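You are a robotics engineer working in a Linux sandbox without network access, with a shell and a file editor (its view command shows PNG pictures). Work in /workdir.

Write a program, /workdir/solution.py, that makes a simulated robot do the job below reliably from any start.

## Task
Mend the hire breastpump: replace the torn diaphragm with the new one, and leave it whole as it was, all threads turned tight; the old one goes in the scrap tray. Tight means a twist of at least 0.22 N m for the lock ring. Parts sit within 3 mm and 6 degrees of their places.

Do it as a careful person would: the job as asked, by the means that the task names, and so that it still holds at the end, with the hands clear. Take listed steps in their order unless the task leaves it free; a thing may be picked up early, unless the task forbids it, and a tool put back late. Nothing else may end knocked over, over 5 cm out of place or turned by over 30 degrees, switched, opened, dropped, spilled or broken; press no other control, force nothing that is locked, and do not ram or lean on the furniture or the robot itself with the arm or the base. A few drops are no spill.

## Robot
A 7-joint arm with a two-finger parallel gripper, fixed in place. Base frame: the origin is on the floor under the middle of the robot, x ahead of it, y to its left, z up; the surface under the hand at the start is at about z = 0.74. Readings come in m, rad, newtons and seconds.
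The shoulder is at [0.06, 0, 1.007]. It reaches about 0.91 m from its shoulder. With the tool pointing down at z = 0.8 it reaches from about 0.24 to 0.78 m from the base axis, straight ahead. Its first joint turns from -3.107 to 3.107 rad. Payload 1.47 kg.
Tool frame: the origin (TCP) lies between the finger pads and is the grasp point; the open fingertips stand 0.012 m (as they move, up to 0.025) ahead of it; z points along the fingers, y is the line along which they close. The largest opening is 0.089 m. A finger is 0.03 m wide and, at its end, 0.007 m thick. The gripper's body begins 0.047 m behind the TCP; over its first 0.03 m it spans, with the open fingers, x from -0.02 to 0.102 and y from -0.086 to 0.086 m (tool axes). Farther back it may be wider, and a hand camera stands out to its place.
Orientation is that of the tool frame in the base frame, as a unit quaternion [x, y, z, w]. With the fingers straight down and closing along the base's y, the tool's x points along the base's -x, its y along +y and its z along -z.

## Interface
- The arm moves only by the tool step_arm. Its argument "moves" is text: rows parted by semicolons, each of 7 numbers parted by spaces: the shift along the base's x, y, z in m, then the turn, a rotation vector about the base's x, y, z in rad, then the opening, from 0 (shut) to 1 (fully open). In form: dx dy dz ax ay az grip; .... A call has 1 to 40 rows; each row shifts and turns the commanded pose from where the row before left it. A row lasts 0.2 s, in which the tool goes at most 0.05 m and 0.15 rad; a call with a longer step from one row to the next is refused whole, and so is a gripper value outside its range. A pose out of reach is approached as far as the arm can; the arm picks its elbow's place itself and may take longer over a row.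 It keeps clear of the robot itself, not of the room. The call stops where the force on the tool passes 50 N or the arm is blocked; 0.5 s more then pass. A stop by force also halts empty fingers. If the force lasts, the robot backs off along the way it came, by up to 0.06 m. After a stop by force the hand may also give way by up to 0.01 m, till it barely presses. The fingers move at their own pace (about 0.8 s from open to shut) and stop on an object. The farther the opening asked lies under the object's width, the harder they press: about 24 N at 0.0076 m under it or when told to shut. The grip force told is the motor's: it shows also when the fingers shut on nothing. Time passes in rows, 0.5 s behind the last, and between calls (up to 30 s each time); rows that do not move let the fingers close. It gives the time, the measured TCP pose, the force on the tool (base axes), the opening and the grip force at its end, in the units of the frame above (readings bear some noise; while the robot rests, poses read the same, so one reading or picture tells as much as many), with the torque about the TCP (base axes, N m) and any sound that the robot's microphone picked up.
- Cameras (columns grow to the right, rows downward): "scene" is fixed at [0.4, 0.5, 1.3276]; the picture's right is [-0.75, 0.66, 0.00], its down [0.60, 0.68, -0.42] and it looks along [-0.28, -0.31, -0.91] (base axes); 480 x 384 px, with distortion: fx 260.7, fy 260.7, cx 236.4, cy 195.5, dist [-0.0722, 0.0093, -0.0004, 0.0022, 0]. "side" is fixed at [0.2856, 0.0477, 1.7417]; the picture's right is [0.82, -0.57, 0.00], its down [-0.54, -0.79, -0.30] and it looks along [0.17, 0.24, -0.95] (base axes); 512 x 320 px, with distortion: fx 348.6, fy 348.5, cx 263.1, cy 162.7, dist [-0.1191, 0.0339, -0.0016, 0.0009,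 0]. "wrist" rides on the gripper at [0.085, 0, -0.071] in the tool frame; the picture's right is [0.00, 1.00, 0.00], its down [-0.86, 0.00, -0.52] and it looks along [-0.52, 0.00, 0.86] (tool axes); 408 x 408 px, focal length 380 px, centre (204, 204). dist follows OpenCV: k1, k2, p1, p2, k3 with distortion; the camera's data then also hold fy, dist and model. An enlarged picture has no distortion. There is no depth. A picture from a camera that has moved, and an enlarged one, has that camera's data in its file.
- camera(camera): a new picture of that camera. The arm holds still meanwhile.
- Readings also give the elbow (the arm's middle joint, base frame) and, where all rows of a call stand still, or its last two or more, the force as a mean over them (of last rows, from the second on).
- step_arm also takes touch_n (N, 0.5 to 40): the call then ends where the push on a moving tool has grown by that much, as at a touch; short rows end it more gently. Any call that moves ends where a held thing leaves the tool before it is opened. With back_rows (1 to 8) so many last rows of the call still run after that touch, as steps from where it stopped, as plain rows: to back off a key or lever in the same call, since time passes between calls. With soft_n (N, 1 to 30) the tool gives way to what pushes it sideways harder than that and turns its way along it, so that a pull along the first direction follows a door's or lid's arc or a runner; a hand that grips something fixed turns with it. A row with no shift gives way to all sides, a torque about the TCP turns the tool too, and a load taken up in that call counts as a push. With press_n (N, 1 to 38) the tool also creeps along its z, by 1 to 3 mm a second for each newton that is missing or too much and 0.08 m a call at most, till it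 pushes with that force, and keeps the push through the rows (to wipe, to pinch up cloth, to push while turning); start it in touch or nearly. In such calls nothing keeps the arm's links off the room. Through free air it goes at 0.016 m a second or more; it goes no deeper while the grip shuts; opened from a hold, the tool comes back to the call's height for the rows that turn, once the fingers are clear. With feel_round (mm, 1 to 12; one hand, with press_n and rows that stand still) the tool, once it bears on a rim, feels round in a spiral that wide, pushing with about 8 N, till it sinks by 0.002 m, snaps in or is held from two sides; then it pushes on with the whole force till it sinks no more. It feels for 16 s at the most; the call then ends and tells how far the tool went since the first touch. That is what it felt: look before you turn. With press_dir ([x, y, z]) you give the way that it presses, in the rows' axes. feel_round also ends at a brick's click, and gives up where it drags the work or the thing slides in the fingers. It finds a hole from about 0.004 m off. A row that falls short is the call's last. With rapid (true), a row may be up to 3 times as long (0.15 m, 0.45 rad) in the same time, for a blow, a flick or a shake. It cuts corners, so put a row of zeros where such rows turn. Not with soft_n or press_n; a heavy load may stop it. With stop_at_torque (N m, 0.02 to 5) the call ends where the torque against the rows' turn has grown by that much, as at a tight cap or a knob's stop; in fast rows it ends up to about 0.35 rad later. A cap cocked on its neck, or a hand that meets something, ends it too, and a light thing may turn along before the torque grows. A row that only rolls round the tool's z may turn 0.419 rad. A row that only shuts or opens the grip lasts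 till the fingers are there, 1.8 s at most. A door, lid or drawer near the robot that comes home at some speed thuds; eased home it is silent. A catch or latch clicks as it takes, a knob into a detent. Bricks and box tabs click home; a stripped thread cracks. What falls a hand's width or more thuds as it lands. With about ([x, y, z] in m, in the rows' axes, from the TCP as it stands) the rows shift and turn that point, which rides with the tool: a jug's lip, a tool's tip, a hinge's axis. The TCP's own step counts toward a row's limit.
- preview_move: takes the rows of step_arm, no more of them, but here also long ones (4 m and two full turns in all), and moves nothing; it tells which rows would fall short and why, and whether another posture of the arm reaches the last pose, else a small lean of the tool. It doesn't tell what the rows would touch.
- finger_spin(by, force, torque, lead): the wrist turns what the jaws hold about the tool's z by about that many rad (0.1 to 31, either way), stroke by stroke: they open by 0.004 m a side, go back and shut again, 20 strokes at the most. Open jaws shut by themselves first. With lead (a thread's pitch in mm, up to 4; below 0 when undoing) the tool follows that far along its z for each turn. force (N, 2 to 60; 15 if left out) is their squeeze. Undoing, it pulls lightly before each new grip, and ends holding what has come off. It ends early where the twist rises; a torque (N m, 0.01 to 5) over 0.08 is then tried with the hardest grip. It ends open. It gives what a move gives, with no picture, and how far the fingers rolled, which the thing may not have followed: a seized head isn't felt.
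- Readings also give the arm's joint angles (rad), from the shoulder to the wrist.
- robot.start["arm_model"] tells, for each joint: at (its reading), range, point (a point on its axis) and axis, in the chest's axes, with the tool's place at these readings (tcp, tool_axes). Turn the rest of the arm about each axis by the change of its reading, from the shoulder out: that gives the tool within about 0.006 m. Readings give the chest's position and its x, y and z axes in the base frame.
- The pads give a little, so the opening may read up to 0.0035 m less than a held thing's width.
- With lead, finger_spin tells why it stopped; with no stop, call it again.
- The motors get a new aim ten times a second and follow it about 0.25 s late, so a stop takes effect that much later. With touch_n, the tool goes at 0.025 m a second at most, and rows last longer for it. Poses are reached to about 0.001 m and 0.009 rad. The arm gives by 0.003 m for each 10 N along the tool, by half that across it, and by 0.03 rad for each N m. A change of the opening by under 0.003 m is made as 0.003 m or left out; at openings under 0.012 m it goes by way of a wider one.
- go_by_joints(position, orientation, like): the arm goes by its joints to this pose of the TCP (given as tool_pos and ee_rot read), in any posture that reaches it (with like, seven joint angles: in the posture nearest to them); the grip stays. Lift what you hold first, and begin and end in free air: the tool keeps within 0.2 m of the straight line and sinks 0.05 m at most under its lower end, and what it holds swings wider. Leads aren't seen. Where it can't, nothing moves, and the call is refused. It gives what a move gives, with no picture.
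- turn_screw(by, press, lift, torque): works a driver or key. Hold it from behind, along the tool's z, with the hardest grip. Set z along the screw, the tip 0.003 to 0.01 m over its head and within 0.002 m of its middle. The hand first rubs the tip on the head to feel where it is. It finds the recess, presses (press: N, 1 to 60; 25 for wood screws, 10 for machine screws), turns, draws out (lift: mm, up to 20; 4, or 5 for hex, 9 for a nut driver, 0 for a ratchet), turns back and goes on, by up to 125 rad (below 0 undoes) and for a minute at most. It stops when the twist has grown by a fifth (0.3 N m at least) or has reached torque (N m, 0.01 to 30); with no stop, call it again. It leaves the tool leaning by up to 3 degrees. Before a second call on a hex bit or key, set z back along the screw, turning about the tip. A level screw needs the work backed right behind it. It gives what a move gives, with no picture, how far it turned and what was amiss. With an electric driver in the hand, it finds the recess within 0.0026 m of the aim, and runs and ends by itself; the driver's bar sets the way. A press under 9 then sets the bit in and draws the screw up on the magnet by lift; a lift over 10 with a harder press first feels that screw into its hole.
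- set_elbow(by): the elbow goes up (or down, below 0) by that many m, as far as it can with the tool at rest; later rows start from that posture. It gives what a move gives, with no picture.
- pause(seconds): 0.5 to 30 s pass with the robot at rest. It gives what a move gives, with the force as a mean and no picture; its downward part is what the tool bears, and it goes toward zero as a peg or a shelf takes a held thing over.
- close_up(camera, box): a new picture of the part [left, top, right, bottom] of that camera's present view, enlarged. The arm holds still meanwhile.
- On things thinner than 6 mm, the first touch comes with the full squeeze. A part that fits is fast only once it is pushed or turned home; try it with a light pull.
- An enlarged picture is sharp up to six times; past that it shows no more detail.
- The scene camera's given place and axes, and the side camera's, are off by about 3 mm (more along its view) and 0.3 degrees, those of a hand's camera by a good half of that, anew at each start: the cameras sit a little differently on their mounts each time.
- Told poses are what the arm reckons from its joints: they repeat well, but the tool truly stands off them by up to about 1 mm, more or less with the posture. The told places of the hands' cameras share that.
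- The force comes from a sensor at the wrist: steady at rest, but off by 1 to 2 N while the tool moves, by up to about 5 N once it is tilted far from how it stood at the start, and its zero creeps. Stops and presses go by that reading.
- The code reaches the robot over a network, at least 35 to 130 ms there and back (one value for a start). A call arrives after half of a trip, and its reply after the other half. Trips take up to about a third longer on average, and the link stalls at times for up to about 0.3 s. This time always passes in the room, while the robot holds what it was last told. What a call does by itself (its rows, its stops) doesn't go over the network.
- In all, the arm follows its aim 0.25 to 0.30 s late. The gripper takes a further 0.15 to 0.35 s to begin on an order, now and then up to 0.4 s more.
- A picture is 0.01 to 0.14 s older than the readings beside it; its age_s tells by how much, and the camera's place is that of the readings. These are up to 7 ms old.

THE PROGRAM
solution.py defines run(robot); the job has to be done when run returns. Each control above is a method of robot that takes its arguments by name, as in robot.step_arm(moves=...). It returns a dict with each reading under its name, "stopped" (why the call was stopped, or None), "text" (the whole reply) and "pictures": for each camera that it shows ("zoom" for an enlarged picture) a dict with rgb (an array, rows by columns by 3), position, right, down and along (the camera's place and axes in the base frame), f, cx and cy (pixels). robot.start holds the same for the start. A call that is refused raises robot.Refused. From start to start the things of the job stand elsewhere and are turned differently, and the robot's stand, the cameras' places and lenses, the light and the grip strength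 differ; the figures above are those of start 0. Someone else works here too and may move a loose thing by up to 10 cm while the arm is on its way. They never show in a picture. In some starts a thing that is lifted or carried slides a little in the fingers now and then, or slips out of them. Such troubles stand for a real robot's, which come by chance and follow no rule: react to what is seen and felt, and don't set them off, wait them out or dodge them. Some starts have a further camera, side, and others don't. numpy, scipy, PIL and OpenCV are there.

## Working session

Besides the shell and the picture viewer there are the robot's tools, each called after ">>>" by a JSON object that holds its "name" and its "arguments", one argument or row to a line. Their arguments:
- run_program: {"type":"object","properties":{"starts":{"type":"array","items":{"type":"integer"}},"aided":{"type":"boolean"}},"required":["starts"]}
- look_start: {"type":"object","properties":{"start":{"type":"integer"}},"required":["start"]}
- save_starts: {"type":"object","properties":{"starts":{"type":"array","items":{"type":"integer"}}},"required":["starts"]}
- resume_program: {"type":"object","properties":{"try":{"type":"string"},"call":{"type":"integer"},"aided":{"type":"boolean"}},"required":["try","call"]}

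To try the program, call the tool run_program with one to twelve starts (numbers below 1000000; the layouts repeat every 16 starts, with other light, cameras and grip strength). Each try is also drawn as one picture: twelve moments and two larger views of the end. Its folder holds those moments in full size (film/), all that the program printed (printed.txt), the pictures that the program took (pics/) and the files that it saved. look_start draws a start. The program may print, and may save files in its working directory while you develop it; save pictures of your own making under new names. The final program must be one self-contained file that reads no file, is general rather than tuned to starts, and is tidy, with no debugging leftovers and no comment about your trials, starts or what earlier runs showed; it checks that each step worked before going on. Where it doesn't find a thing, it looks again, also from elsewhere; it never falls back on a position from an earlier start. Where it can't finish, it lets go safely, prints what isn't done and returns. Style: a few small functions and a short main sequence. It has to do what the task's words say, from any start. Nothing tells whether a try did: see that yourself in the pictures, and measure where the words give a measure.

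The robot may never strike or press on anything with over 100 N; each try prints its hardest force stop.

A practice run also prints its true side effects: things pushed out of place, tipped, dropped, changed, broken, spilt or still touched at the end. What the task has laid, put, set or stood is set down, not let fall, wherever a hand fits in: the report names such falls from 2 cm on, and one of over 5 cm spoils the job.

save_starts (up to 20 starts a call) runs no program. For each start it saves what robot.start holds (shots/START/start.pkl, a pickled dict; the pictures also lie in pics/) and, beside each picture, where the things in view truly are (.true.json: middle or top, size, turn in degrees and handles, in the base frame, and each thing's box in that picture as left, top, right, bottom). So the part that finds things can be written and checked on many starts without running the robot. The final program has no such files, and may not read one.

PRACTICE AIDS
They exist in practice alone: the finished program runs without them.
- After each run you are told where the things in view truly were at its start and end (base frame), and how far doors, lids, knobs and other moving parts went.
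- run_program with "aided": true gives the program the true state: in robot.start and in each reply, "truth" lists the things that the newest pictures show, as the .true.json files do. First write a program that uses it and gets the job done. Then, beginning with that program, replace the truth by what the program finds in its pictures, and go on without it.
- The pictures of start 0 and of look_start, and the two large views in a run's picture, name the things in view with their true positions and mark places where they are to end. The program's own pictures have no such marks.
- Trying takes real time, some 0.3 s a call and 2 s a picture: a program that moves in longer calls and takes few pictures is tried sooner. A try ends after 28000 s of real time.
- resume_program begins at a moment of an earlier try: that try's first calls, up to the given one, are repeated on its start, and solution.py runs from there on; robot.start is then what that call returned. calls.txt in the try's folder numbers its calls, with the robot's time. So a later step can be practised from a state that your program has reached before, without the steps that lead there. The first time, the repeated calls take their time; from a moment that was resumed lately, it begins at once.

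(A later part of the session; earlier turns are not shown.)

```bash
cd /workdir && cat mot.py
```

```text
# ---------------------------------------------------------------- moving

class Failed(Exception):
    """The job can't go on."""


class Dropped(Exception):
    """The part is no longer between the fingers."""


def azimuth(place):
    return np.arctan2(place[1] - SHOULDER[1], place[0] - SHOULDER[0])


def outward(angle, radius, z):
    return at(SHOULDER[:2] + radius * np.array([np.cos(angle), np.sin(angle)]), z)


def lean_for(place):
    """The least outward lean of the fingers that keeps the wrist within easy reach."""
    leans = np.arange(0, 0.9, 0.02)
    out = apart(place, SHOULDER) - 0.247 * np.sin(leans) - 0.076 * np.cos(leans)
    up = CARRY_HEIGHT - SHOULDER[2] + 0.247 * np.cos(leans) - 0.076 * np.sin(leans)
    return leans[np.argmin(np.maximum(np.hypot(out, up), 0.63))]


def attitude(place, lean=0.0, roll=0.0, aside=0.0):
    """The tool over a place. It leans away from the robot, or by an angle `aside` of that, and
    with no roll its camera is on the side that it leans to."""
    return Rotation.from_euler("ZYZ", [azimuth(place) + aside, -lean, np.pi - roll]) * UPSIDE_DOWN


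def viewpoint(place, rot):
    """Where the tool is when its camera looks at a place from near by."""
    return place + 0.015 * UP - rot.apply([0.03, 0, 0.08])


class Arm:
    """The robot's controls, with its latest readings and the pose it was last told."""

    def __init__(self, robot):
        self.robot = robot
        self.opening = OPEN
        self.holding = False
        self.camera_shift = np.zeros(3)
        self.read(robot.start)
        self.aim, self.aim_rot = self.pos, self.rot

    def read(self, reply):
        self.pos, self.rot = np.array(reply["tool_pos"]), Rotation.from_quat(reply["ee_rot"])
        self.width, self.joints = reply["gripper_width"], reply["joint angles"]
        self.force, self.torque = np.array(reply["contact_force"]), np.array(reply["wrist_torque"])
        if reply["stopped"] or "out of reach" in reply["text"]:
            self.aim, self.aim_rot = self.pos, self.rot
        if self.holding and ("left the tool" in reply["text"] or self.width < self.opening + 0.003):
            self.holding = False
            raise Dropped
        return reply

    def step(self, pos, rot=None, stride=0.025, **options):
        """Go straight to a pose; tells whether something stopped the move."""
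        rot = self.aim_rot if rot is None else rot
        shift, turn = pos - self.aim, (rot * self.aim_rot.inv()).as_rotvec()
        last_joint = self.joints[6] + azimuth(pos) - azimuth(self.aim) - turn[2]
        if abs(turn[2]) > 1 and abs(last_joint) > np.pi:  # past its end: turn the other way round
            turn *= 1 - 2 * np.pi / np.linalg.norm(turn)
        count = min(40, int(max(np.linalg.norm(shift) / stride, np.linalg.norm(turn) / 0.12)) + 1)
        row = " ".join(f"{x:.6f}" for x in [*shift / count, *turn / count, self.opening / OPEN])
        self.aim, self.aim_rot = pos, rot
        return self.read(self.robot.step_arm(moves=";".join([row] * count), **options))["stopped"]

    def go(self, pos, rot=None, stride=0.025):
        """A move through free air, which has to arrive. Contacts shift the pose that the robot
        counts its rows from, so this is reckoned anew from where it ends."""
        rot = self.aim_rot if rot is None else rot
        for _ in range(3):
            stopped = self.step(pos, rot, stride)
            if stopped:
                raise Failed(stopped)
            miss, twist = self.pos - pos, (self.rot * rot.inv()).as_rotvec()
            if np.linalg.norm(miss) < 0.002 and np.linalg.norm(twist) < 0.02:
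                self.aim, self.aim_rot = pos + 0.3 * miss, Rotation.from_rotvec(0.3 * twist) * rot
                return
            self.aim, self.aim_rot = self.pos, self.rot
        if np.linalg.norm(miss) > 0.01:
            raise Failed(f"the arm doesn't reach {pos.round(2)}")

    def feel_down(self, z, stride=0.0025):
        """Sink towards a height until something is touched; tells how far above it the tool ends."""
        self.step(at(self.aim, z), stride=stride, touch_n=4)
        return self.pos[2] - z

    def feel_in(self):
        """Ease the held part off the rim that it bears on, and into the hole."""
        self.step(self.aim, press_n=8, press_dir=[0, 0, -1], feel_round=4)
        self.aim = self.pos
        self.step(self.aim + 0.002 * UP)

    def feel_over(self, z):
        """Lower the held ring towards its thread, where the tool is at about this height. Where it
        lands on a rim, a light push shows on which side, and it is shifted that way."""
        landings = []
        while len(landings) < 16 and sum(pos[2] < z + 0.009 for pos in landings) < 5:
            self.feel_down(z - 0.012, stride=0.001)
            if self.pos[2] < z + 0.0025:
                return
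            landings.append(self.pos)
            self.step(self.aim - 0.0028 * UP)
            pushed = self.torque
            self.step(self.aim + 0.0058 * UP)
            side = np.cross(UP, pushed - self.torque)
            self.step(self.aim + 0.001 * side / max(np.linalg.norm(side), 0.02))
        self.step(at(min(landings, key=lambda pos: pos[2]), self.aim[2]))
        self.feel_down(z - 0.012, stride=0.001)

    def start_thread(self, foot):
        """Press the held ring down and turn it a little, so that it stays when it is let go."""
        self.step(self.aim - 0.0025 * UP)
        self.step(self.aim, Rotation.from_rotvec(-UP) * self.aim_rot,
                  about=self.aim_rot.apply(foot).tolist(), stop_at_torque=0.25)
        self.aim = self.pos

    def rise(self, z):
        if self.aim[2] < z - 0.002:
            self.go(at(self.aim, z), stride=0.012)

    def swing(self, pos, rot, roll):
        """Go by the joints, into the posture that has the elbow straight up."""
        try:
            self.read(self.robot.go_by_joints(
                position=pos.tolist(), orientation=rot.as_quat().tolist(),
                like=[azimuth(pos), 0, 0, 1.9, 0, 1.2, roll]))
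            self.aim, self.aim_rot = pos, rot
        except self.robot.Refused:
            self.step(pos, rot)

    def travel(self, pos, rot):
        """Go to a pose over the tops of the things on the table."""
        if apart(pos, self.aim) > 0.05:
            self.rise(CARRY_HEIGHT)
            if abs(self.joints[2]) > 1.3:
                self.rise(CARRY_HEIGHT + 0.05)
                self.swing(self.aim, self.aim_rot, self.joints[6])
            if pos[2] < CARRY_HEIGHT:
                self.go(at(pos, CARRY_HEIGHT), rot)
        self.go(pos, rot)

    def set_fingers(self, opening):
        self.opening, self.holding = min(opening, OPEN), False
        self.step(self.aim)

    def grip(self, width):
        """Squeeze a thing of this width; tells whether one is between the fingers."""
        self.set_fingers(width - 0.009)
        self.holding = abs(self.width - width) < 0.004
        return self.holding

    def spin(self, by, torque, lead):
        reply = self.read(self.robot.finger_spin(by=by, force=30, torque=torque, lead=lead))
        self.aim, self.aim_rot = self.pos, self.rot
        return reply["stopped"] or ""

    def view(self):
        picture = self.robot.camera(camera="wrist")["pictures"]["wrist"]
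        return View(picture, self.rot.apply(self.camera_shift),
                    finger_corners(self.pos, self.rot, self.width))

    def gets_near(self, place, rot):
        """Feel the way down to a place not visited before; tells whether nothing stood in it."""
        pos = viewpoint(place, rot)
        clear = SURVEY_HEIGHT - 0.04
        if self.aim[2] < clear:
            self.step(at(self.aim, clear))
        self.step(at(pos, clear), rot)
        return not self.step(pos, rot, stride=0.01, touch_n=5)

    def view_close(self, place, rot):
        """A near view of a place, past whatever the fingers hold."""
        self.travel(viewpoint(place, rot), rot)
        return self.view()

    def view_from_above(self, place):
        """A wide view, with the camera looking straight down. The arm swings there in short arcs."""
        start, end = azimuth(self.aim), azimuth(place)
        if self.aim[2] < SURVEY_HEIGHT - 0.01:
            self.rise(CARRY_HEIGHT)
            self.step(outward(start, min(apart(self.aim, SHOULDER), 0.62), SURVEY_HEIGHT))
        radius = np.clip(apart(place, SHOULDER) - 0.04, 0.38, 0.72)
        for angle in np.linspace(start, end, int(abs(end - start) / 0.8) + 2)[1:]:
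            pos = outward(angle, radius, SURVEY_HEIGHT)
            self.swing(pos, attitude(pos, lean=0.55), roll=0)
        return self.view()


# ---------------------------------------------------------------- finding

class Bench:
    """Finds the things, and keeps where each was last seen and where the table is bare."""

    def __init__(self, arm):
        self.arm = arm
        self.places = {}
        self.wide_views = []
        self.taken = []

    def views_all_round(self):
        """New views from the fixed cameras, then from the hand, nearest places first."""
        robot, start = self.arm.robot, self.arm.pos
        for camera in sorted(set(robot.start["pictures"]) - {"wrist"}):
            yield View(robot.camera(camera=camera)["pictures"][camera], zoom=3)
        places = [outward(angle, radius, TABLE) for radius, count in ((0.45, 5), (0.75, 8))
                  for angle in np.linspace(-1.4, 1.4, count)]
        for place in sorted(places, key=lambda place: apart(place, start)):
            yield self.arm.view_from_above(place)

    def table_depth(self, points):
        """How far points lie within the area that was seen to be bare table."""
        cells = grid(self.places[NECK], 0.7, 0.01, TABLE)
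        bare = np.any([bare_table(view, cells) for view in self.wide_views], axis=0)
        depth = ndimage.distance_transform_edt(bare) - ndimage.distance_transform_edt(~bare)
        index = np.moveaxis((points - cells[0, 0])[..., :2], -1, 0) / 0.01
        return 0.01 * ndimage.map_coordinates(depth, index, order=1, mode="nearest")

    def has_footing(self, part, foot, pump_shift):
        """Whether something is under this foot: the table, the pump's top or its neck."""
        off = apart(foot, self.places[NECK])
        if foot[2] < PUMP_TOP:
            in_tray = TRAY in self.places and apart(foot, self.places[TRAY]) < 0.06
            around = foot + (0.11 if part is TRAY or in_tray else 0.06) * SPOKES
            return off > 0.08 and np.mean(self.table_depth(around) > 0) > 0.4
        return off < pump_shift if foot[2] > PUMP_TOP else 0.03 < off < 0.13

    def candidates(self, view, part, place, reach, levels, find=matches):
        """The best few matches around a place that aren't other things; on the neck, where the
        parts look most alike, a match counts for less."""
        others = [foot for other, foot in self.places.items()
                  if other not in (part, TRAY) and foot[2] < PUMP_TOP]
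        pump_shift = 0.02 if TABLE in levels else 0.13
        found = [seen for z in levels for seen in islice(find(view, part, at(place, z), reach), 6)
                 if all(apart(seen.foot, other) > 0.04 for other in others)
                 and (NECK not in self.places or self.has_footing(part, seen.foot, pump_shift))]
        found.sort(key=lambda seen: 0.35 * (seen.foot[2] > PUMP_TOP) - seen.score)
        return [seen.foot for seen in found[:3]]

    def confirm(self, part, place, levels):
        """Look for the part around a place, from above and then from near by."""
        self.wide_views.append(self.arm.view_from_above(place))
        for foot in self.candidates(self.wide_views[-1], part, place, 0.2, levels):
            rot = self.approach(part, foot)
            if not self.arm.gets_near(foot, rot):
                continue
            seen = spot(self.arm.view_close(foot, rot), part, foot, 0.015)
            if seen:
                self.note(part, seen.foot)
                return True
        return False

    def find_fallen(self, part, levels):
        """How the part lies that fell near its last place, if it is seen there."""
        place = self.places[part]
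        self.wide_views.append(self.arm.view_from_above(place))
        for foot in self.candidates(self.wide_views[-1], part, place, 0.2, levels, lumps):
            sides = Rotation.from_rotvec([-0.8 * UP, 0.8 * UP]) * self.approach(part, foot)
            if part is DOME and foot[2] > PUMP_TOP or not self.arm.gets_near(foot, sides[0]):
                continue
            seen = spot_fallen([self.arm.view_close(foot, rot) for rot in sides], part, foot)
            if seen:
                self.places[part] = foot
                return seen
        return None

    def note(self, part, foot):
        self.places[part] = foot
        if foot[2] > PUMP_TOP:
            self.places[NECK] = at(foot, PUMP_TOP)

    def search(self, part, levels):
        """Find the part where it was last seen, or else anywhere in reach."""
        if part in self.places and self.confirm(part, self.places[part], levels):
            return
        for view in self.views_all_round():
            self.wide_views.append(view)
            for foot in self.candidates(view, part, SHOULDER, 0.95, levels):
                if self.confirm(part, foot, levels):
                    return
        raise Failed(f"the {part.name} is nowhere to be seen")

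    def measure(self, part, view):
        """Update the part's place from a near view; tells how far off it was."""
        place = self.places[part]
        seen = spot(view, part, place, 0.05)
        if not seen:
            return np.inf
        self.note(part, seen.foot)
        return apart(seen.foot, place)

    def locate(self, part, lean=0.0):
        """Go and measure the part's place from near by, following it if it has been moved."""
        for _ in range(5):
            place = self.places[part]
            off = self.measure(part, self.arm.view_close(place, self.approach(part, place, lean)))
            if off < 0.015:
                return self.places[part]
            if off == np.inf:
                self.search(part, [place[2]])
        raise Failed(f"the {part.name} can't be made out")

    def ring_misfit(self):
        """The shift of the hand's camera that would make views of the ring from opposite sides
        agree with each other and with the height of a tight ring."""
        ring = self.locate(RING)
        rows, feet = [], []
        for roll in (-1.5, 1.5):
            view = self.arm.view_close(ring, attitude(ring, roll=roll))
            seen = spot(view, RING, ring, 0.012)
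            if not seen:
                return np.full(3, np.inf)
            feet.append(refine(view, RING, seen.foot, UPRIGHT, np.eye(3)).foot - RING_TIGHT * UP)
            rows.append(np.hstack([-self.arm.rot.as_matrix(), np.eye(3)[:, :2]]))
        return np.linalg.lstsq(np.vstack(rows), np.concatenate(feet), rcond=None)[0][:3]

    def room(self, points, part):
        """How far points of the table are from its edge and from every thing but this part."""
        room = [self.table_depth(points)] + [apart(points, place) - 0.03 for place in self.taken]
        room += [apart(points, place) - (0.13 if other is NECK else other.width / 2)
                 for other, place in self.places.items() if other is not part]
        return np.min(room, axis=0)

    def approach(self, part, place, lean=0.0):
        """The tool's attitude at a place that leaves most room for its fingers and camera."""
        if part is RING and place[2] > PUMP_TOP:
            return attitude(place)
        needed = lean_for(place)
        if lean > needed + 0.4:  # leaning straight out, the wrist would be in line with the forearm
            left_of_pump = azimuth(place) > azimuth(self.places[NECK]) + 0.1
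            return attitude(place, lean, aside=-1.2 if left_of_pump else 1.2)
        if needed or abs(lean) > 0.02 or place[2] > PUMP_TOP or part in (NECK, TRAY):
            return attitude(place, max(lean, needed) if needed else lean)
        side = part.width / 2 + 0.035
        rolls = np.linspace(-2.4, 2.4, 13)
        hand = [attitude(place, roll=roll).apply([(0, side, 0), (0, -side, 0), (0.09, 0, 0)])
                for roll in rolls]
        lack = np.maximum(0.03 - self.room(place + hand, part), 0)
        return attitude(place, roll=rolls[np.argmin(lack ** 2 @ [1, 1, 0.3] + 2e-5 * abs(rolls))])

    def free_spot(self, part):
        """Go to a place of the table that is seen to be bare, near the pump and in easy reach."""
        cells = grid(self.places[NECK], 0.5, 0.01, TABLE).reshape(-1, 3)
        way = apart(cells, self.places[NECK]) + 5 * np.maximum(abs(apart(cells, SHOULDER) - 0.48), 0.1)
        for _ in range(6):
            place = cells[np.argmin(way - 10 * np.minimum(self.room(cells, part), 0.08))]
            view = self.arm.view_close(place, self.approach(part, place))
            if bare_table(view, grid(place, 0.035, 0.005, TABLE)).mean() > 0.9:
                return place
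            self.taken.append(place)
        raise Failed(f"there is no room on the table for the {part.name}")


# ---------------------------------------------------------------- handling

# How a part sits in the fingers: its foot in the tool's frame, and the lean that holds it upright.
Hold = namedtuple("Hold", "foot lean")


def grip_offset(part, rot, axis=UP):
    """From the part's foot to the TCP. Fingers that lean against its axis take it with a corner."""
    slope = rot.apply([1, 0, 0]) @ axis
    return part.grip * axis - rot.apply([-HALF_FINGER * min(1, 2 * slope), 0, tip_ahead(part.width)])


def grasp(bench, part, lean=0.0):
    """Close the fingers on the part, after a last look that it is still there."""
    arm = bench.arm
    for _ in range(5):
        arm.set_fingers(part.width + 0.024)
        foot = bench.locate(part, lean)
        rot = bench.approach(part, foot, lean)
        over_foot = grip_offset(part, rot)
        arm.go(foot + over_foot + 0.045 * UP, rot)
        if bench.measure(part, arm.view()) > 0.003:
            continue
        foot = bench.places[part]
        arm.go(foot + over_foot + 0.025 * UP)
        if arm.feel_down(foot[2] + over_foot[2]) < 0.007 and arm.grip(part.width):
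            return Hold(arm.rot.inv().apply(foot - arm.pos) * [1, 0, 1], np.arcsin(rot.apply([1, 0, 0])[2]))
        arm.set_fingers(part.width + 0.024)
        arm.rise(CARRY_HEIGHT)
    raise Failed(f"the fingers get no hold of the {part.name}")


def tighten(bench):
    """Turn the gripped ring down its thread; tells whether it went tight."""
    bench.arm.holding = False
    bench.places[RING] = at(bench.places[RING], RING_TIGHT)
    return any("rose to the torque" in bench.arm.spin(by=25, torque=0.35, lead=3) for _ in range(3))


def unscrew(bench):
    """Turn the gripped ring off its thread. One that merely lies on it has to be run in first."""
    arm = bench.arm
    if bench.places[RING][2] > RING_TIGHT and not (tighten(bench) and arm.grip(RING.width)):
        raise Failed("the lock ring doesn't take its thread")
    if not any("come off" in arm.spin(by=-22, torque=1.0, lead=-3) for _ in range(3)):
        raise Failed("the lock ring doesn't come off")
    bench.places[RING] = at(bench.places[RING], RING_LOOSE)


def left_in_neck(arm, flange, pos):
    """Lift the dome to `pos`; tells whether the torn diaphragm's near edge still lies low."""
    arm.go(pos, stride=0.003)
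    edge = flange + 0.0035 * UP + 0.0252 * SPOKES[SPOKES @ arm.rot.apply([1, 0, 0]) > 0.85]
    view = arm.view()
    return is_yellow(view.read(view.colours, edge[None])).mean() > 0.7


def peel(bench):
    """Lift the gripped dome off the torn diaphragm, which tends to cling to it. Drawn up at a
    slant, the diaphragm drags on the neck's wall and parts on that side; shifts across that
    slant then twist its other edge free. If they don't, the dome is gripped from another side."""
    arm, dome = bench.arm, bench.places[DOME]
    if 0.004 < apart(dome, bench.places.setdefault(TORN, at(dome, DIAPHRAGM_SEAT))) < 0.02:
        return  # a dome that lies askew after a slip has parted already
    seat = arm.pos
    for roll, way in zip((1.4, -0.9, 0.5, -1.4, 0.9) * 2, (1, -1) * 5):
        front, side = arm.aim_rot.apply([(1, 0, 0), (0, way, 0)])
        arm.step(seat + 0.007 * side, stride=0.002)
        arm.step(seat + 0.009 * side + 0.007 * UP, stride=0.0002)
        arm.step(seat + 0.009 * side + 0.014 * UP, stride=0.0005)
        for across in (0.009, -0.009):
            arm.step(seat + 0.005 * side + 0.014 * UP + across * front, stride=0.0015)
        if all(left_in_neck(arm, dome, seat + lift * UP) for lift in (0.022, 0.034)):
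            return
        if arm.feel_down(seat[2]) > 0.003:
            arm.feel_in()
        arm.set_fingers(DOME.width + 0.02)
        arm.go(seat, attitude(dome, roll=roll))
        if not arm.grip(DOME.width):
            raise Dropped
    raise Failed("the torn diaphragm sticks to the dome")


def check_ring_hold(arm, hold):
    """How the ring sits in the fingers, taken anew from a picture if it has slid."""
    upright = arm.rot * Rotation.from_rotvec([0, np.pi - hold.lean, 0])
    seen = spot_held(arm.view(), RING, arm.pos + arm.rot.apply(hold.foot), upright, arm.rot)
    foot, axis = arm.rot.inv().apply([seen.foot - arm.pos, seen.rot.apply(UP)])
    now = Hold(foot * [1, 0, 1], np.arcsin(axis[0]))
    slid = np.linalg.norm(now.foot - hold.foot) > 0.002 or abs(now.lean - hold.lean) > 0.07
    return now if slid and seen.score > RING.sure else hold


def lower(arm, base, z, leeway):
    """Feel the held part down onto its base; tells whether the tool ends near this height."""
    if base is DOME:
        arm.feel_over(z)
        return abs(arm.pos[2] - z) < 0.009
    arm.feel_down(z - 0.012)
    if base is NECK and 0.003 < arm.pos[2] - z < 0.02:
        arm.feel_in()
    return abs(arm.pos[2] - z) < leeway


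def set_down(bench, part, hold, base, z):
    """Carry the held part to its base, or to a free spot of the table, and let go of it there."""
    arm = bench.arm
    for attempt in range(4):
        arm.rise(CARRY_HEIGHT)
        goal = at(bench.locate(base, hold.lean) if base else bench.free_spot(part), z)
        if part is RING and hold.lean < MOST_LEAN:
            hold = check_ring_hold(arm, hold)
        rot = bench.approach(base or part, goal, hold.lean)
        pos = goal - rot.apply(hold.foot)
        arm.go(pos + 0.042 * UP, rot)
        # A wrong height means that the pump was moved or, if not, that the part has slid.
        if lower(arm, base, pos[2], 0.0035 if z > PUMP_TOP and not attempt else 0.011):
            if base is DOME:
                arm.start_thread(hold.foot)
            arm.set_fingers(arm.width + 0.02)
            bench.places[part] = goal
            arm.rise(arm.aim[2] + 0.045)
            return goal
    raise Failed(f"the {part.name} doesn't go into its place")


def stand_up(bench, part, seen):
    """Take a toppled part across its rim, or a soft one by its stem, and set it on the table
    turned towards upright."""
    arm, axis = bench.arm, seen.rot.apply(UP)
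    tilt = np.arccos(axis[2])
    lean = -0.45 if tilt > 2.1 else 0.0
    last_lean = min(lean + tilt, MOST_LEAN)
    way = axis if tilt < 2.9 else bench.approach(part, bench.places[part]).apply([1, 0, 0])
    rot = attitude(seen.foot, lean, aside=np.arctan2(way[1], way[0]) - azimuth(seen.foot))
    if part in (NEW, TORN):
        width, pos = part.width, seen.foot + grip_offset(part, rot, axis)
    else:
        radius, height = np.mean(part.outline[:2], axis=0)
        width = 2 * radius
        pos = seen.foot + height * axis - rot.apply([0, 0, tip_ahead(width) - 0.008 * np.sin(tilt)])
    arm.set_fingers(width + 0.024)
    arm.rise(CARRY_HEIGHT + 0.02)
    arm.go(at(pos, arm.aim[2]), rot)
    if arm.feel_down(pos[2]) < 0.007 and arm.grip(width):
        hold = Hold(arm.rot.inv().apply(seen.foot - arm.pos) * [1, 0, 1], last_lean)
        set_down(bench, part, hold, None, TABLE + foot_height(part, tilt + lean - last_lean))


def recover(bench, part, levels):
    """Find a part that has slipped from the fingers, and stand it up if it has toppled."""
    arm, facing = bench.arm, np.zeros(3)
    for _ in range(6):
        bench.places[part] = at(arm.pos, TABLE)
        arm.set_fingers(OPEN)
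        seen = bench.find_fallen(part, levels)
        axis = seen.rot.apply(UP) if seen else UP
        if axis[2] > 0.96:
            bench.search(part, levels)
            return
        if part is RING and axis @ facing < -0.5:  # its sides look alike; it faces as it was stood
            seen = Sighting(seen.foot + part.height * axis, seen.rot * UPSIDE_DOWN, seen.score)
        with suppress(Dropped):
            stand_up(bench, part, seen)
        facing = at(arm.rot.apply(UP), 0)
    raise Failed(f"the {part.name} can't be stood up")


def move(bench, part, base=None, z=TABLE, within=np.inf, loosen=None):
    """Take a part to its base, or to a free spot of the table, and see that it stands there.
    `loosen` frees it where it sits on the pump."""
    arm = bench.arm
    for _ in range(8):
        try:
            hold = grasp(bench, part, lean_for(bench.places[base]) if base else 0.0)
            if loosen and bench.places[part][2] > PUMP_TOP:
                loosen(bench)
            goal = set_down(bench, part, hold, base, z)
        except Dropped:
            recover(bench, part, {TABLE, PUMP_TOP, max(z, bench.places[part][2])})
            continue
        foot = bench.locate(part)
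        if apart(foot, bench.locate(TRAY) if base is TRAY else goal) < within:
            return
    raise Failed(f"the {part.name} doesn't stay in its place")


def let_go(arm):
    """Put whatever is held down on what is below it, and take the hand away."""
    if arm.holding:
        arm.holding = False
        arm.feel_down(TABLE)
    arm.set_fingers(arm.width + 0.02)
    arm.step(at(arm.aim, max(arm.aim[2], CARRY_HEIGHT)), stride=0.012)


# ---------------------------------------------------------------- the job

def survey(bench):
    """Find the things, and set the hand's camera right on the ring."""
    bench.search(RING, [RING_TIGHT])
    for _ in range(3):
        misfit = bench.ring_misfit()
        if np.linalg.norm(misfit) < 0.008:
            bench.arm.camera_shift = misfit
            break
    bench.places[DOME] = at(bench.places[RING], DOME_SEAT)
    bench.search(NEW, [TABLE])
    bench.search(TRAY, [TABLE])


def screw_on(bench):
    """Put the ring back and turn it until it is tight, and as low as it was."""
    arm = bench.arm
    for _ in range(3):
        move(bench, RING, DOME, RING_LOOSE, within=0.005, loosen=unscrew)
        grasp(bench, RING)
        tight = tighten(bench)
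        arm.set_fingers(OPEN)
        arm.rise(CARRY_HEIGHT)
        if tight and np.linalg.norm(bench.ring_misfit()) < 0.002:
            return
    raise Failed("the lock ring doesn't go tight")


def run(robot):
    bench = Bench(Arm(robot))
    steps = [
        ("find the things", lambda: survey(bench)),
        ("take off the lock ring", lambda: move(bench, RING, loosen=unscrew)),
        ("take off the dome", lambda: move(bench, DOME, loosen=peel)),
        ("scrap the torn diaphragm", lambda: move(bench, TORN, TRAY, TRAY_FLOOR, within=0.03)),
        ("seat the new diaphragm", lambda: move(bench, NEW, NECK, DIAPHRAGM_SEAT, within=0.003)),
        ("put the dome back", lambda: move(bench, DOME, NEW, DOME_SEAT, within=0.002)),
        ("screw the lock ring tight", lambda: screw_on(bench)),
    ]
    for number, (_, step) in enumerate(steps):
        try:
            step()
        except (Failed, robot.Refused) as trouble:
            print(f"Stopped: {trouble}. Not done:", ", ".join(name for name, _ in steps[number:]))
            let_go(bench.arm)
            return
    bench.arm.step(bench.arm.aim + 0.08 * UP)
    print("The pump is mended.")
```

```bash
cd /workdir && ./mk && cat sm lf | head -60
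```

```text
#!/usr/bin/env python3
# sm RUNGLOB : one-line flow summary per run
import re,glob,sys
for f in sorted(glob.glob('runs/%s/log.txt'%sys.argv[1])):
    o=[];j3=0;fm=0;tag=''
    for l in open(f).read().split('\n'):
        m=re.search(r' j\[([^]]*)\]',l)
        if m: j3=max(j3,abs(float(m.group(1).split()[1])))
        if l.startswith('##'):
            w=l.split(); tag=w[1]
            if tag not in('set_down','unscrew'): o.append({'grasp':'G','lower':'L'}.get(w[1],w[1])+(w[2][0].replace('l','r') if len(w)>2 and tag=='grasp' else ''))
        elif l.endswith('NONE'): o.append('NONE')
        elif 'feel_round' in l: o.append('feel')
        elif 'left the tool' in l: o.append('DROP#'+l.split()[0])
        elif 'REFUSED' in l: o.append('REFUSED#'+l.split()[0])
        elif 'go_by' in l: o.append('^')
        elif tag=='peel' and 'camera{' in l: o.append('.')
        elif tag=='set_down' and 'touch_n' in l: o.append('t' if 'STOP' in l else 'notouch')
        elif 'STOP' in l and 'spin' not in l: o.append('STOP#'+l.split()[0])
    print(f.split('/')[1],'j3=%.1f'%j3,' '.join(o).replace('L t','Lt'))
#!/bin/bash
# lf RUNGLOB : compact log
cat runs/$1/log.txt | grep -v 'camera{' | sed -e 's/step_arm//' -e 's/the force on the tool changed by as much.*/touch/' -e 's/, /,/g' -e 's/ j\[[^]]*\]//' -e 's/^        /  /' -e 's/; the commanded pose is now the measured o//' -e 's/\([^0-9]\)0\./\1./g' -e 's/diaphragm/d/g' | cut -c1-200
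```

>>> {"name": "run_program", "arguments": {
  "starts": [232,233,234,235,236,237,238,239,240,241,242,243],
  "aided": true
}}

```text
start 232: the program ran to its end; ended at 416 s after 182 calls; force stops 0; side effects: none; picture: runs/082_start232/film.png
truly, at the start (base frame, m): hire breastpump middle [0.476, 0.207, 0.782], turned -54.0 degrees; new diaphragm middle [0.278, 0.381, 0.754], turned 11.0 degrees; pump dome middle [0.486, 0.214, 0.843], turned -54.0 degrees; lock ring middle [0.486, 0.214, 0.824], turned -54.0 degrees; torn diaphragm middle [0.486, 0.214, 0.827], turned -54.0 degrees; scrap top [0.714, 0.134, 0.744], turned -45.0 degrees; scrap tray middle [0.714, 0.134, 0.754], turned -45.0 degrees
truly, at the end (base frame, m): hire breastpump middle [0.476, 0.208, 0.782], turned -54.0 degrees; new diaphragm middle [0.485, 0.215, 0.827], turned 44.0 degrees; pump dome middle [0.485, 0.215, 0.843], turned -52.0 degrees; lock ring middle [0.485, 0.215, 0.824], turned -75.0 degrees; torn diaphragm middle [0.714, 0.135, 0.758], turned -75.0 degrees; scrap top [0.714, 0.134, 0.744], turned -45.0 degrees; leaflet middle [0.744, 0.394, 0.873], turned -40.0 degrees; scrap tray middle [0.714, 0.134, 0.754], turned -45.0 degrees
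The pump is mended.

start 233: the program ran to its end; ended at 515 s after 221 calls; force stops 0; side effects: none; picture: runs/082_start233/film.png
truly, at the start (base frame, m): hire breastpump middle [0.364, 0.21, 0.782], turned -35.0 degrees; new diaphragm middle [0.304, 0.441, 0.754], turned 43.0 degrees; pump dome middle [0.371, 0.22, 0.843], turned -35.0 degrees; lock ring middle [0.371, 0.22, 0.824], turned -35.0 degrees; torn diaphragm middle [0.371, 0.22, 0.827], turned -35.0 degrees; scrap top [0.679, 0.17, 0.744], turned -45.0 degrees; scrap tray middle [0.679, 0.17, 0.754], turned -45.0 degrees
truly, at the end (base frame, m): hire breastpump middle [0.364, 0.212, 0.782], turned -35.0 degrees; new diaphragm middle [0.371, 0.222, 0.827], turned -6.0 degrees; pump dome middle [0.371, 0.221, 0.843], turned -6.0 degrees; lock ring middle [0.371, 0.222, 0.824], turned -47.0 degrees; torn diaphragm middle [0.679, 0.171, 0.758], turned -45.0 degrees; scrap top [0.679, 0.17, 0.744], turned -45.0 degrees; leaflet middle [0.588, 0.514, 0.873], turned -60.0 degrees; scrap tray middle [0.679, 0.17, 0.754], turned -45.0 degrees
The pump is mended.

start 234: the program ran to its end; ended at 406 s after 184 calls; force stops 1, the hardest at 50 N; side effects: none; picture: runs/082_start234/film.png
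truly, at the start (base frame, m): hire breastpump middle [0.478, 0.221, 0.782], turned -21.0 degrees; new diaphragm middle [0.343, 0.395, 0.754], turned -33.0 degrees; pump dome middle [0.482, 0.233, 0.843], turned -21.0 degrees; lock ring middle [0.482, 0.233, 0.824], turned -21.0 degrees; torn diaphragm middle [0.482, 0.233, 0.827], turned -21.0 degrees; scrap top [0.75, 0.17, 0.744], turned -45.0 degrees; leaflet middle [0.603, 0.535, 0.873], turned -42.0 degrees
truly, at the end (base frame, m): hire breastpump middle [0.478, 0.222, 0.782], turned -21.0 degrees; new diaphragm middle [0.482, 0.233, 0.827], turned -81.0 degrees; pump dome middle [0.482, 0.234, 0.843], turned -22.0 degrees; lock ring middle [0.482, 0.233, 0.824], turned -34.0 degrees; torn diaphragm middle [0.75, 0.17, 0.758], turned -46.0 degrees; scrap top [0.75, 0.17, 0.744], turned -45.0 degrees; leaflet middle [0.603, 0.535, 0.873], turned -42.0 degrees; scrap tray middle [0.75, 0.17, 0.754], turned -45.0 degrees
The pump is mended.

start 235: the program ran to its end; ended at 416 s after 188 calls; force stops 0; side effects: none; picture: runs/082_start235/film.png
truly, at the start (base frame, m): hire breastpump middle [0.438, 0.317, 0.782], turned 10.0 degrees; new diaphragm middle [0.381, 0.577, 0.754], turned -101.0 degrees; pump dome middle [0.436, 0.328, 0.843], turned 10.0 degrees; lock ring middle [0.436, 0.328, 0.824], turned 10.0 degrees; torn diaphragm middle [0.436, 0.328, 0.827], turned 10.0 degrees; scrap top [0.714, 0.205, 0.744], turned -45.0 degrees
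truly, at the end (base frame, m): hire breastpump middle [0.438, 0.317, 0.782], turned 10.0 degrees; new diaphragm middle [0.435, 0.329, 0.827], turned 124.0 degrees; pump dome middle [0.436, 0.33, 0.843], turned 9.0 degrees; lock ring middle [0.436, 0.329, 0.824], turned -179.0 degrees; torn diaphragm middle [0.714, 0.206, 0.758], turned -25.0 degrees; scrap top [0.714, 0.205, 0.744], turned -45.0 degrees; leaflet middle [0.674, 0.51, 0.873], turned -43.0 degrees; scrap tray middle [0.714, 0.205, 0.754], turned -45.0 degrees
The pump is mended.

start 236: the program ran to its end; ended at 415 s after 184 calls; force stops 0; side effects: none; picture: runs/082_start236/film.png
truly, at the start (base frame, m): hire breastpump middle [0.551, 0.359, 0.782], turned -9.0 degrees; new diaphragm middle [0.431, 0.517, 0.754], turned 98.0 degrees; pump dome middle [0.553, 0.371, 0.843], turned -9.0 degrees; lock ring middle [0.553, 0.371, 0.824], turned -9.0 degrees; torn diaphragm middle [0.553, 0.371, 0.827], turned -9.0 degrees; scrap top [0.82, 0.24, 0.744], turned -45.0 degrees
truly, at the end (base frame, m): hire breastpump middle [0.552, 0.359, 0.782], turned -9.0 degrees; new diaphragm middle [0.554, 0.37, 0.827], turned 53.0 degrees; pump dome middle [0.553, 0.37, 0.843], turned 2.0 degrees; lock ring middle [0.554, 0.37, 0.824], turned -42.0 degrees; torn diaphragm middle [0.82, 0.24, 0.758], turned -92.0 degrees; scrap top [0.821, 0.241, 0.744], turned -45.0 degrees; leaflet middle [0.737, 0.572, 0.873], turned -49.0 degrees; scrap tray middle [0.821, 0.241, 0.754], turned -45.0 degrees
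The pump is mended.

start 237: the program ran to its end; ended at 392 s after 183 calls; force stops 0; side effects: none; picture: runs/082_start237/film.png
truly, at the start (base frame, m): hire breastpump middle [0.448, 0.42, 0.782], turned -26.0 degrees; new diaphragm middle [0.317, 0.565, 0.754], turned -171.0 degrees; pump dome middle [0.454, 0.431, 0.843], turned -26.0 degrees; lock ring middle [0.454, 0.431, 0.824], turned -26.0 degrees; torn diaphragm middle [0.454, 0.431, 0.827], turned -26.0 degrees; scrap top [0.714, 0.276, 0.744], turned -45.0 degrees
truly, at the end (base frame, m): hire breastpump middle [0.448, 0.42, 0.782], turned -26.0 degrees; new diaphragm middle [0.453, 0.43, 0.827], turned -167.0 degrees; pump dome middle [0.453, 0.43, 0.843], turned -25.0 degrees; lock ring middle [0.454, 0.43, 0.824], turned 145.0 degrees; torn diaphragm middle [0.715, 0.275, 0.758], turned -57.0 degrees; scrap top [0.715, 0.276, 0.744], turned -45.0 degrees; leaflet middle [0.63, 0.623, 0.873], turned -43.0 degrees; scrap tray middle [0.715, 0.276, 0.754], turned -45.0 degrees
The pump is mended.

start 238: the program ran to its end; ended at 399 s after 184 calls; force stops 0; side effects: none; picture: runs/082_start238/film.png
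truly, at the start (base frame, m): hire breastpump middle [0.543, 0.245, 0.782], turned -2.0 degrees; new diaphragm middle [0.414, 0.471, 0.754], turned 132.0 degrees; pump dome middle [0.543, 0.257, 0.843], turned -2.0 degrees; lock ring middle [0.543, 0.257, 0.824], turned -2.0 degrees; torn diaphragm middle [0.543, 0.257, 0.827], turned -2.0 degrees; scrap top [0.82, 0.17, 0.744], turned -45.0 degrees
truly, at the end (base frame, m): hire breastpump middle [0.542, 0.246, 0.782], turned -3.0 degrees; new diaphragm middle [0.543, 0.258, 0.827], turned 13.0 degrees; pump dome middle [0.543, 0.257, 0.843], turned -4.0 degrees; lock ring middle [0.543, 0.258, 0.824], turned 176.0 degrees; torn diaphragm middle [0.82, 0.168, 0.758], turned -28.0 degrees; scrap top [0.821, 0.17, 0.744], turned -45.0 degrees; leaflet middle [0.774, 0.511, 0.873], turned -44.0 degrees; scrap tray middle [0.821, 0.17, 0.754], turned -45.0 degrees
The pump is mended.

start 239: the program ran to its end; ended at 407 s after 188 calls; force stops 0; side effects: none; picture: runs/082_start239/film.png
truly, at the start (base frame, m): hire breastpump middle [0.44, 0.285, 0.782], turned -54.0 degrees; new diaphragm middle [0.304, 0.493, 0.754], turned 69.0 degrees; pump dome middle [0.45, 0.292, 0.843], turned -54.0 degrees; lock ring middle [0.45, 0.292, 0.824], turned -54.0 degrees; torn diaphragm middle [0.45, 0.292, 0.827], turned -54.0 degrees; scrap top [0.785, 0.205, 0.744], turned -45.0 degrees
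truly, at the end (base frame, m): hire breastpump middle [0.441, 0.284, 0.782], turned -54.0 degrees; new diaphragm middle [0.451, 0.291, 0.827], turned 110.0 degrees; pump dome middle [0.451, 0.291, 0.843], turned -54.0 degrees; lock ring middle [0.451, 0.291, 0.824], turned 62.0 degrees; torn diaphragm middle [0.785, 0.204, 0.758], turned -81.0 degrees; scrap top [0.785, 0.205, 0.744], turned -45.0 degrees; leaflet middle [0.729, 0.542, 0.873], turned -54.0 degrees; scrap tray middle [0.785, 0.205, 0.754], turned -45.0 degrees
The pump is mended.

start 240: the program ran to its end; ended at 414 s after 187 calls; force stops 0; side effects: none; picture: runs/082_start240/film.png
truly, at the start (base frame, m): hire breastpump middle [0.267, 0.35, 0.782], turned -74.0 degrees; new diaphragm middle [0.32, 0.581, 0.754], turned -122.0 degrees; pump dome middle [0.279, 0.353, 0.843], turned -74.0 degrees; lock ring middle [0.279, 0.353, 0.824], turned -74.0 degrees; torn diaphragm middle [0.279, 0.353, 0.827], turned -74.0 degrees; scrap top [0.46, 0.206, 0.744], turned 72.0 degrees; scrap tray middle [0.46, 0.206, 0.754], turned 72.0 degrees
truly, at the end (base frame, m): hire breastpump middle [0.267, 0.349, 0.782], turned -74.0 degrees; new diaphragm middle [0.279, 0.352, 0.827], turned -107.0 degrees; pump dome middle [0.279, 0.352, 0.843], turned -73.0 degrees; lock ring middle [0.279, 0.353, 0.824], turned -84.0 degrees; torn diaphragm middle [0.459, 0.206, 0.758], turned -105.0 degrees; scrap top [0.46, 0.206, 0.744], turned 72.0 degrees; scrap tray middle [0.46, 0.206, 0.754], turned 72.0 degrees; leaflet middle [0.635, 0.463, 0.873], turned -25.0 degrees
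The pump is mended.

start 241: the program ran to its end; ended at 423 s after 186 calls; force stops 0; side effects: none; picture: runs/082_start241/film.png
truly, at the start (base frame, m): hire breastpump middle [0.337, 0.351, 0.782], turned -80.0 degrees; new diaphragm middle [0.138, 0.738, 0.754], turned -32.0 degrees; pump dome middle [0.348, 0.353, 0.843], turned -80.0 degrees; lock ring middle [0.348, 0.353, 0.824], turned -80.0 degrees; torn diaphragm middle [0.348, 0.353, 0.827], turned -80.0 degrees; scrap top [0.608, 0.24, 0.744], turned -45.0 degrees; leaflet middle [0.639, 0.507, 0.873], turned -44.0 degrees; scrap tray middle [0.608, 0.24, 0.754], turned -45.0 degrees
truly, at the end (base frame, m): hire breastpump middle [0.337, 0.35, 0.782], turned -80.0 degrees; new diaphragm middle [0.349, 0.352, 0.827], turned -66.0 degrees; pump dome middle [0.349, 0.352, 0.843], turned -79.0 degrees; lock ring middle [0.349, 0.352, 0.824], turned -82.0 degrees; torn diaphragm middle [0.609, 0.239, 0.758], turned -116.0 degrees; scrap top [0.608, 0.24, 0.744], turned -45.0 degrees; leaflet middle [0.639, 0.507, 0.873], turned -44.0 degrees; scrap tray middle [0.608, 0.24, 0.754], turned -45.0 degrees
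The pump is mended.

start 242: the program ran to its end; ended at 403 s after 179 calls; force stops 0; side effects: none; picture: runs/082_start242/film.png
truly, at the start (base frame, m): hire breastpump middle [0.438, 0.241, 0.782], turned -17.0 degrees; new diaphragm middle [0.186, 0.479, 0.754], turned -67.0 degrees; pump dome middle [0.442, 0.252, 0.843], turned -17.0 degrees; lock ring middle [0.442, 0.253, 0.824], turned -17.0 degrees; torn diaphragm middle [0.442, 0.252, 0.827], turned -17.0 degrees; scrap top [0.714, 0.205, 0.744], turned -45.0 degrees
truly, at the end (base frame, m): hire breastpump middle [0.439, 0.24, 0.782], turned -17.0 degrees; new diaphragm middle [0.443, 0.251, 0.827], turned -93.0 degrees; pump dome middle [0.443, 0.252, 0.843], turned -25.0 degrees; lock ring middle [0.443, 0.252, 0.824], turned -45.0 degrees; torn diaphragm middle [0.718, 0.205, 0.758], turned -43.0 degrees; scrap top [0.715, 0.205, 0.744], turned -45.0 degrees; scrap tray middle [0.715, 0.205, 0.754], turned -45.0 degrees; leaflet middle [0.677, 0.529, 0.873], turned -47.0 degrees
The pump is mended.

start 243: the program ran to its end; ended at 412 s after 183 calls; force stops 1, the hardest at 50 N; side effects: none; picture: runs/082_start243/film.png
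truly, at the start (base frame, m): hire breastpump middle [0.345, 0.097, 0.782], turned -80.0 degrees; new diaphragm middle [0.532, 0.05, 0.754], turned -98.0 degrees; pump dome middle [0.357, 0.099, 0.843], turned -80.0 degrees; lock ring middle [0.357, 0.099, 0.824], turned -80.0 degrees; torn diaphragm middle [0.357, 0.099, 0.827], turned -80.0 degrees; scrap top [0.55, -0.31, 0.744], turned -90.0 degrees; leaflet middle [0.687, -0.005, 0.873], turned -89.0 degrees
truly, at the end (base frame, m): hire breastpump middle [0.346, 0.096, 0.782], turned -80.0 degrees; new diaphragm middle [0.358, 0.098, 0.827], turned 52.0 degrees; pump dome middle [0.358, 0.098, 0.843], turned -84.0 degrees; lock ring middle [0.358, 0.098, 0.824], turned 88.0 degrees; torn diaphragm middle [0.548, -0.312, 0.758], turned -136.0 degrees; scrap top [0.55, -0.31, 0.744], turned -90.0 degrees; leaflet middle [0.687, -0.005, 0.873], turned -89.0 degrees
The pump is mended.
```

```bash
cd /workdir && ./sm '082*' && for s in 234 243; do echo == $s; ./lf 082_start$s | grep -n -B8 -A8 'STOP.*\(50\|pass\)' | head -60; done
```

```text
082_start232 j3=0.9 ^ ^ ^ ^ Gr L STOP#49 Gd peel . . L STOP#78 Gt L STOP#97 Gn L STOP#119 feel Gd L STOP#139 Gr L STOP#158 Gr tighten
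082_start233 j3=0.5 ^ ^ ^ Gr L STOP#49 Gd peel . STOP#71 feel . STOP#85 feel . . . L STOP#116 Gt L STOP#135 Gn L STOP#157 feel Gd L STOP#177 Gr L STOP#196 Gr tighten
082_start234 j3=0.9 ^ ^ ^ ^ Gr L STOP#50 Gd peel . . L STOP#78 Gt L STOP#98 Gn L STOP#120 feel Gd L STOP#140 Gr L STOP#159 Gr tighten
082_start235 j3=1.3 ^ ^ ^ Gr L STOP#48 Gd peel . . L STOP#77 Gt L STOP#96 Gn L STOP#118 feel Gd L STOP#138 Gr ^ L STOP#159 STOP#163 Gr tighten
082_start236 j3=0.8 ^ ^ ^ Gr L STOP#48 Gd peel . . L STOP#77 Gt L STOP#97 Gn L STOP#121 feel Gd L STOP#141 Gr L STOP#160 Gr tighten
082_start237 j3=0.8 ^ ^ ^ Gr L STOP#48 Gd peel . . L STOP#77 Gt L STOP#97 Gn L STOP#119 feel Gd L STOP#139 Gr L STOP#158 Gr tighten
082_start238 j3=0.9 ^ ^ ^ ^ Gr L STOP#48 Gd peel . . L STOP#76 Gt L STOP#96 Gn L STOP#120 feel Gd L STOP#140 Gr L STOP#159 Gr tighten
082_start239 j3=2.2 ^ ^ ^ ^ Gr L STOP#49 Gd ^ peel . . L STOP#80 Gt L STOP#100 Gn L STOP#124 feel Gd L STOP#144 Gr L STOP#163 Gr tighten
082_start240 j3=1.1 ^ ^ ^ Gr L STOP#48 Gd peel . . L STOP#77 Gt L STOP#96 Gn L STOP#118 feel Gd L STOP#138 Gr L STOP#157 STOP#161 Gr tighten
082_start241 j3=1.0 ^ ^ ^ ^ Gr L STOP#49 Gd peel . . L STOP#77 Gt L STOP#96 Gn L STOP#118 feel Gd L STOP#138 Gr L STOP#157 STOP#161 Gr tighten
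082_start242 j3=1.2 ^ ^ ^ ^ Gr L STOP#48 Gd peel . . L STOP#76 Gt L STOP#95 Gn L STOP#117 Gd L STOP#135 Gr L STOP#154 Gr tighten
082_start243 j3=1.6 ^ ^ ^ Gr L STOP#48 Gd peel . . L STOP#77 Gt L STOP#96 Gn ^ L STOP#120 Gd L STOP#138 Gr L STOP#157 Gr tighten
== 234
212-  lock ring [.293,.321,.895] tilt0 yaw-19 rel[-.7  .  13.6]
213-155  t312 [.4577,.2167,.9216] F[.2,-.4,-.7] w.0596/26
214-  lock ring [.457,.216,.908] tilt0 yaw-21 rel[-.9  .2 13.6]
215-    > spot dome .59 err[ .6 -.1 -.5] tilt0
216-    > spot_held lock ring .81 err[ .5 -.2  .4] tilt2
217-158  t314 [.4844,.2323,.8868] F[.4,.0,-.4] w.0596/26
218-  lock ring [.484,.232,.873] tilt0 yaw-21 rel[-.5  .  13.8]
219-## lower dome
220:159 {'touch_n': 4} t321 [.4831,.2337,.8462] F[1.3,-.1,-.3] w.0591/25 STOP:stopped in row 31: the force on the tool passed its limit at 50 N (the readings are from after the stop); the  ['stops so far:
221-  pump dome [.482,.234,.844] tilt0 yaw-21 rel[-.8 -.8  2.2]
222-  lock ring [.482,.233,.832] tilt1 yaw-25 rel[-1.3  .2 14.2]
223-160  t322 [.4837,.2338,.8441] F[1.3,-.7,.6] w.0588/24 ['stops so far: 1,the hardest at 50 N']
224-  lock ring [.482,.233,.83] tilt0 yaw-26 rel[-1.9 -.  14.1]
225-161 {'about': [6.570163096903681e-05,.00020996931269043632,-.022300727437615377],'stop_at_torque': .25} t324 [.4836,.2322,.8439] F[2.1,-4.8,.3]T[.05,.01,.02] w.0588/25 ['stops so far: 1,the hardest at
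226-162  t326 [.4835,.2321,.8439] F[.3,-.2,-.6] w.0792/0 ['stops so far: 1,the hardest at 50 N']
227-163  t327 [.4823,.2346,.8888] F[.3,-.3,-.4] w.0792/0 ['stops so far: 1,the hardest at 50 N']
228-164  t328 [.4844,.2317,.8889] F[-.1,-.2,-.5] w.0792/0 ['stops so far: 1,the hardest at 50 N']
== 243
212-  lock ring [.356,.31,.894] tilt0 yaw127 rel[ 1.3 -1.5 14.8]
213-153  t317 [.3294,.0866,.9216] F[.6,-.6,-.1] w.0588/27
214-  lock ring [.33,.087,.908] tilt0 yaw98 rel[ .6 -.2 13.6]
215-    > spot dome .64 err[ .4 -.8 -.5] tilt0
216-    > spot_held lock ring .79 err[ .5 -1.3  .7] tilt0
217-156  t319 [.3576,.0962,.8867] F[.2,-.4,-.2] w.0588/27
218-  lock ring [.358,.097,.873] tilt0 yaw98 rel[ .6 -.6 13.7]
219-## lower dome
220:157 {'touch_n': 4} t325 [.3557,.0968,.8451] F[.3,-.3,-.5] w.0588/27 STOP:stopped in row 31: the force on the tool passed its limit at 50 N (the readings are from after the stop); the  ['stops so far: 
221-  new d [.359,.098,.827] tilt0 yaw52 rel[ 3.6 -.1 18.1]
222-  pump dome [.359,.098,.843] tilt0 yaw-84 rel[ 3.5 -.1  2.1]
223-  lock ring [.358,.098,.832] tilt1 yaw96 rel[ 2.7 -.4 13.1]
224-158  t326 [.3555,.0966,.8444] F[-1.6,-.9,.9]T[.12,.08,.01] w.0588/28 ['stops so far: 1,the hardest at 50 N']
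225-  lock ring [.358,.098,.83] tilt0 yaw96 rel[ 2.9 -.5 14.4]
226-159 {'about': [-6.95202144899466e-05,5.402963827921439e-05,-.022598051945388876],'stop_at_torque': .25} t329 [.3559,.0991,.8434] F[-.7,5.2,-.9]T[.33,.23,.04] w.0588/27 ['stops so far: 1,the hardest at
227-  new d [.358,.098,.827] tilt0 yaw52 rel[ 2.4 -.3 16.4]
228-160  t330 [.356,.0992,.8435] F[.4,-.8,.1] w.0792/0 ['stops so far: 1,the hardest at 50 N']
```

```bash
cd /workdir && grep -rhoE "passed its limit at [0-9]+ N" runs/*/log.txt | sort | uniq -c; grep -lE "passed its limit" runs/*/log.txt | tr '\n' ' '; echo; for s in 232 235 236 237 238 239 240 241 242; do ./lf 082_start$s | grep -A1 "'about'" | cut -c1-30,90-220 | head -2; done
```

```text
     10 passed its limit at 50 N
      1 passed its limit at 51 N
      1 passed its limit at 54 N
      1 passed its limit at 56 N
      1 passed its limit at 59 N
      1 passed its limit at 60 N
      1 passed its limit at 61 N
      1 passed its limit at 64 N
      1 passed its limit at 66 N
      1 passed its limit at 68 N
      2 passed its limit at 71 N
      2 passed its limit at 80 N
      1 passed its limit at 81 N
      1 passed its limit at 99 N
runs/013_start11/log.txt runs/013_start13/log.txt runs/013_start3/log.txt runs/013_start4/log.txt runs/013_start6/log.txt runs/013_start8/log.txt runs/023_start5/log.txt runs/023_start8/log.txt runs/065_start10/log.txt runs/082_start234/log.txt runs/082_start243/log.txt 
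160 {'about': [-.0002118194393t_torque': .25} t332 [.4847,.2155,.8452] F[1.3,1.7,2.0]T[-.03,-.06,.01] w.0585/19
161  t334 [.4838,.2148,.8438] 
165 {'about': [.00026423038348t_torque': .25} t332 [.4349,.3289,.8437] F[-2.2,-4.1,4.7]T[.0,.01,.05] w.0588/28
166  t334 [.4349,.3289,.8437] 
162 {'about': [-.0001359903745t_torque': .25} t333 [.5545,.3703,.8437] F[.1,-.5,2.3]T[.07,.02,.01] w.0587/20
  pump dome [.554,.37,.844] ti
160 {'about': [3.6829355119030t_torque': .25} t310 [.4524,.4304,.8446] F[.8,2.1,2.6]T[.13,.08,.03] w.0592/28
161  t312 [.4523,.4291,.8426] 
161 {'about': [-6.634527198610torque': .25} t316 [.5434,.2573,.8454] F[-.9,4.0,.5]T[.12,-.09,.03] w.0588/20
162  t317 [.5435,.2552,.8448] 
165 {'about': [-2.212715781586at_torque': .25} t323 [.4497,.291,.8457] F[1.2,1.7,.0]T[.01,-.09,.0] w.0597/22
166  t325 [.4496,.2905,.8454] 
163 {'about': [.00015961271474orque': .25} t330 [.2776,.3531,.844] F[-1.8,-2.1,5.7]T[-.04,.0,.04] w.0595/22
164  t331 [.2776,.3531,.844] F
163 {'about': [1.6175363897162 t338 [.348,.3522,.8448] F[.0,1.9,4.1]T[-.11,.01,.06] w.0589/22
164  t340 [.3485,.3508,.843] F
156 {'about': [.00059099898880torque': .25} t320 [.441,.2524,.845] F[-1.3,5.1,-1.3]T[.06,-.02,.02] w.0588/22
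157  t321 [.441,.2524,.845] F[
```

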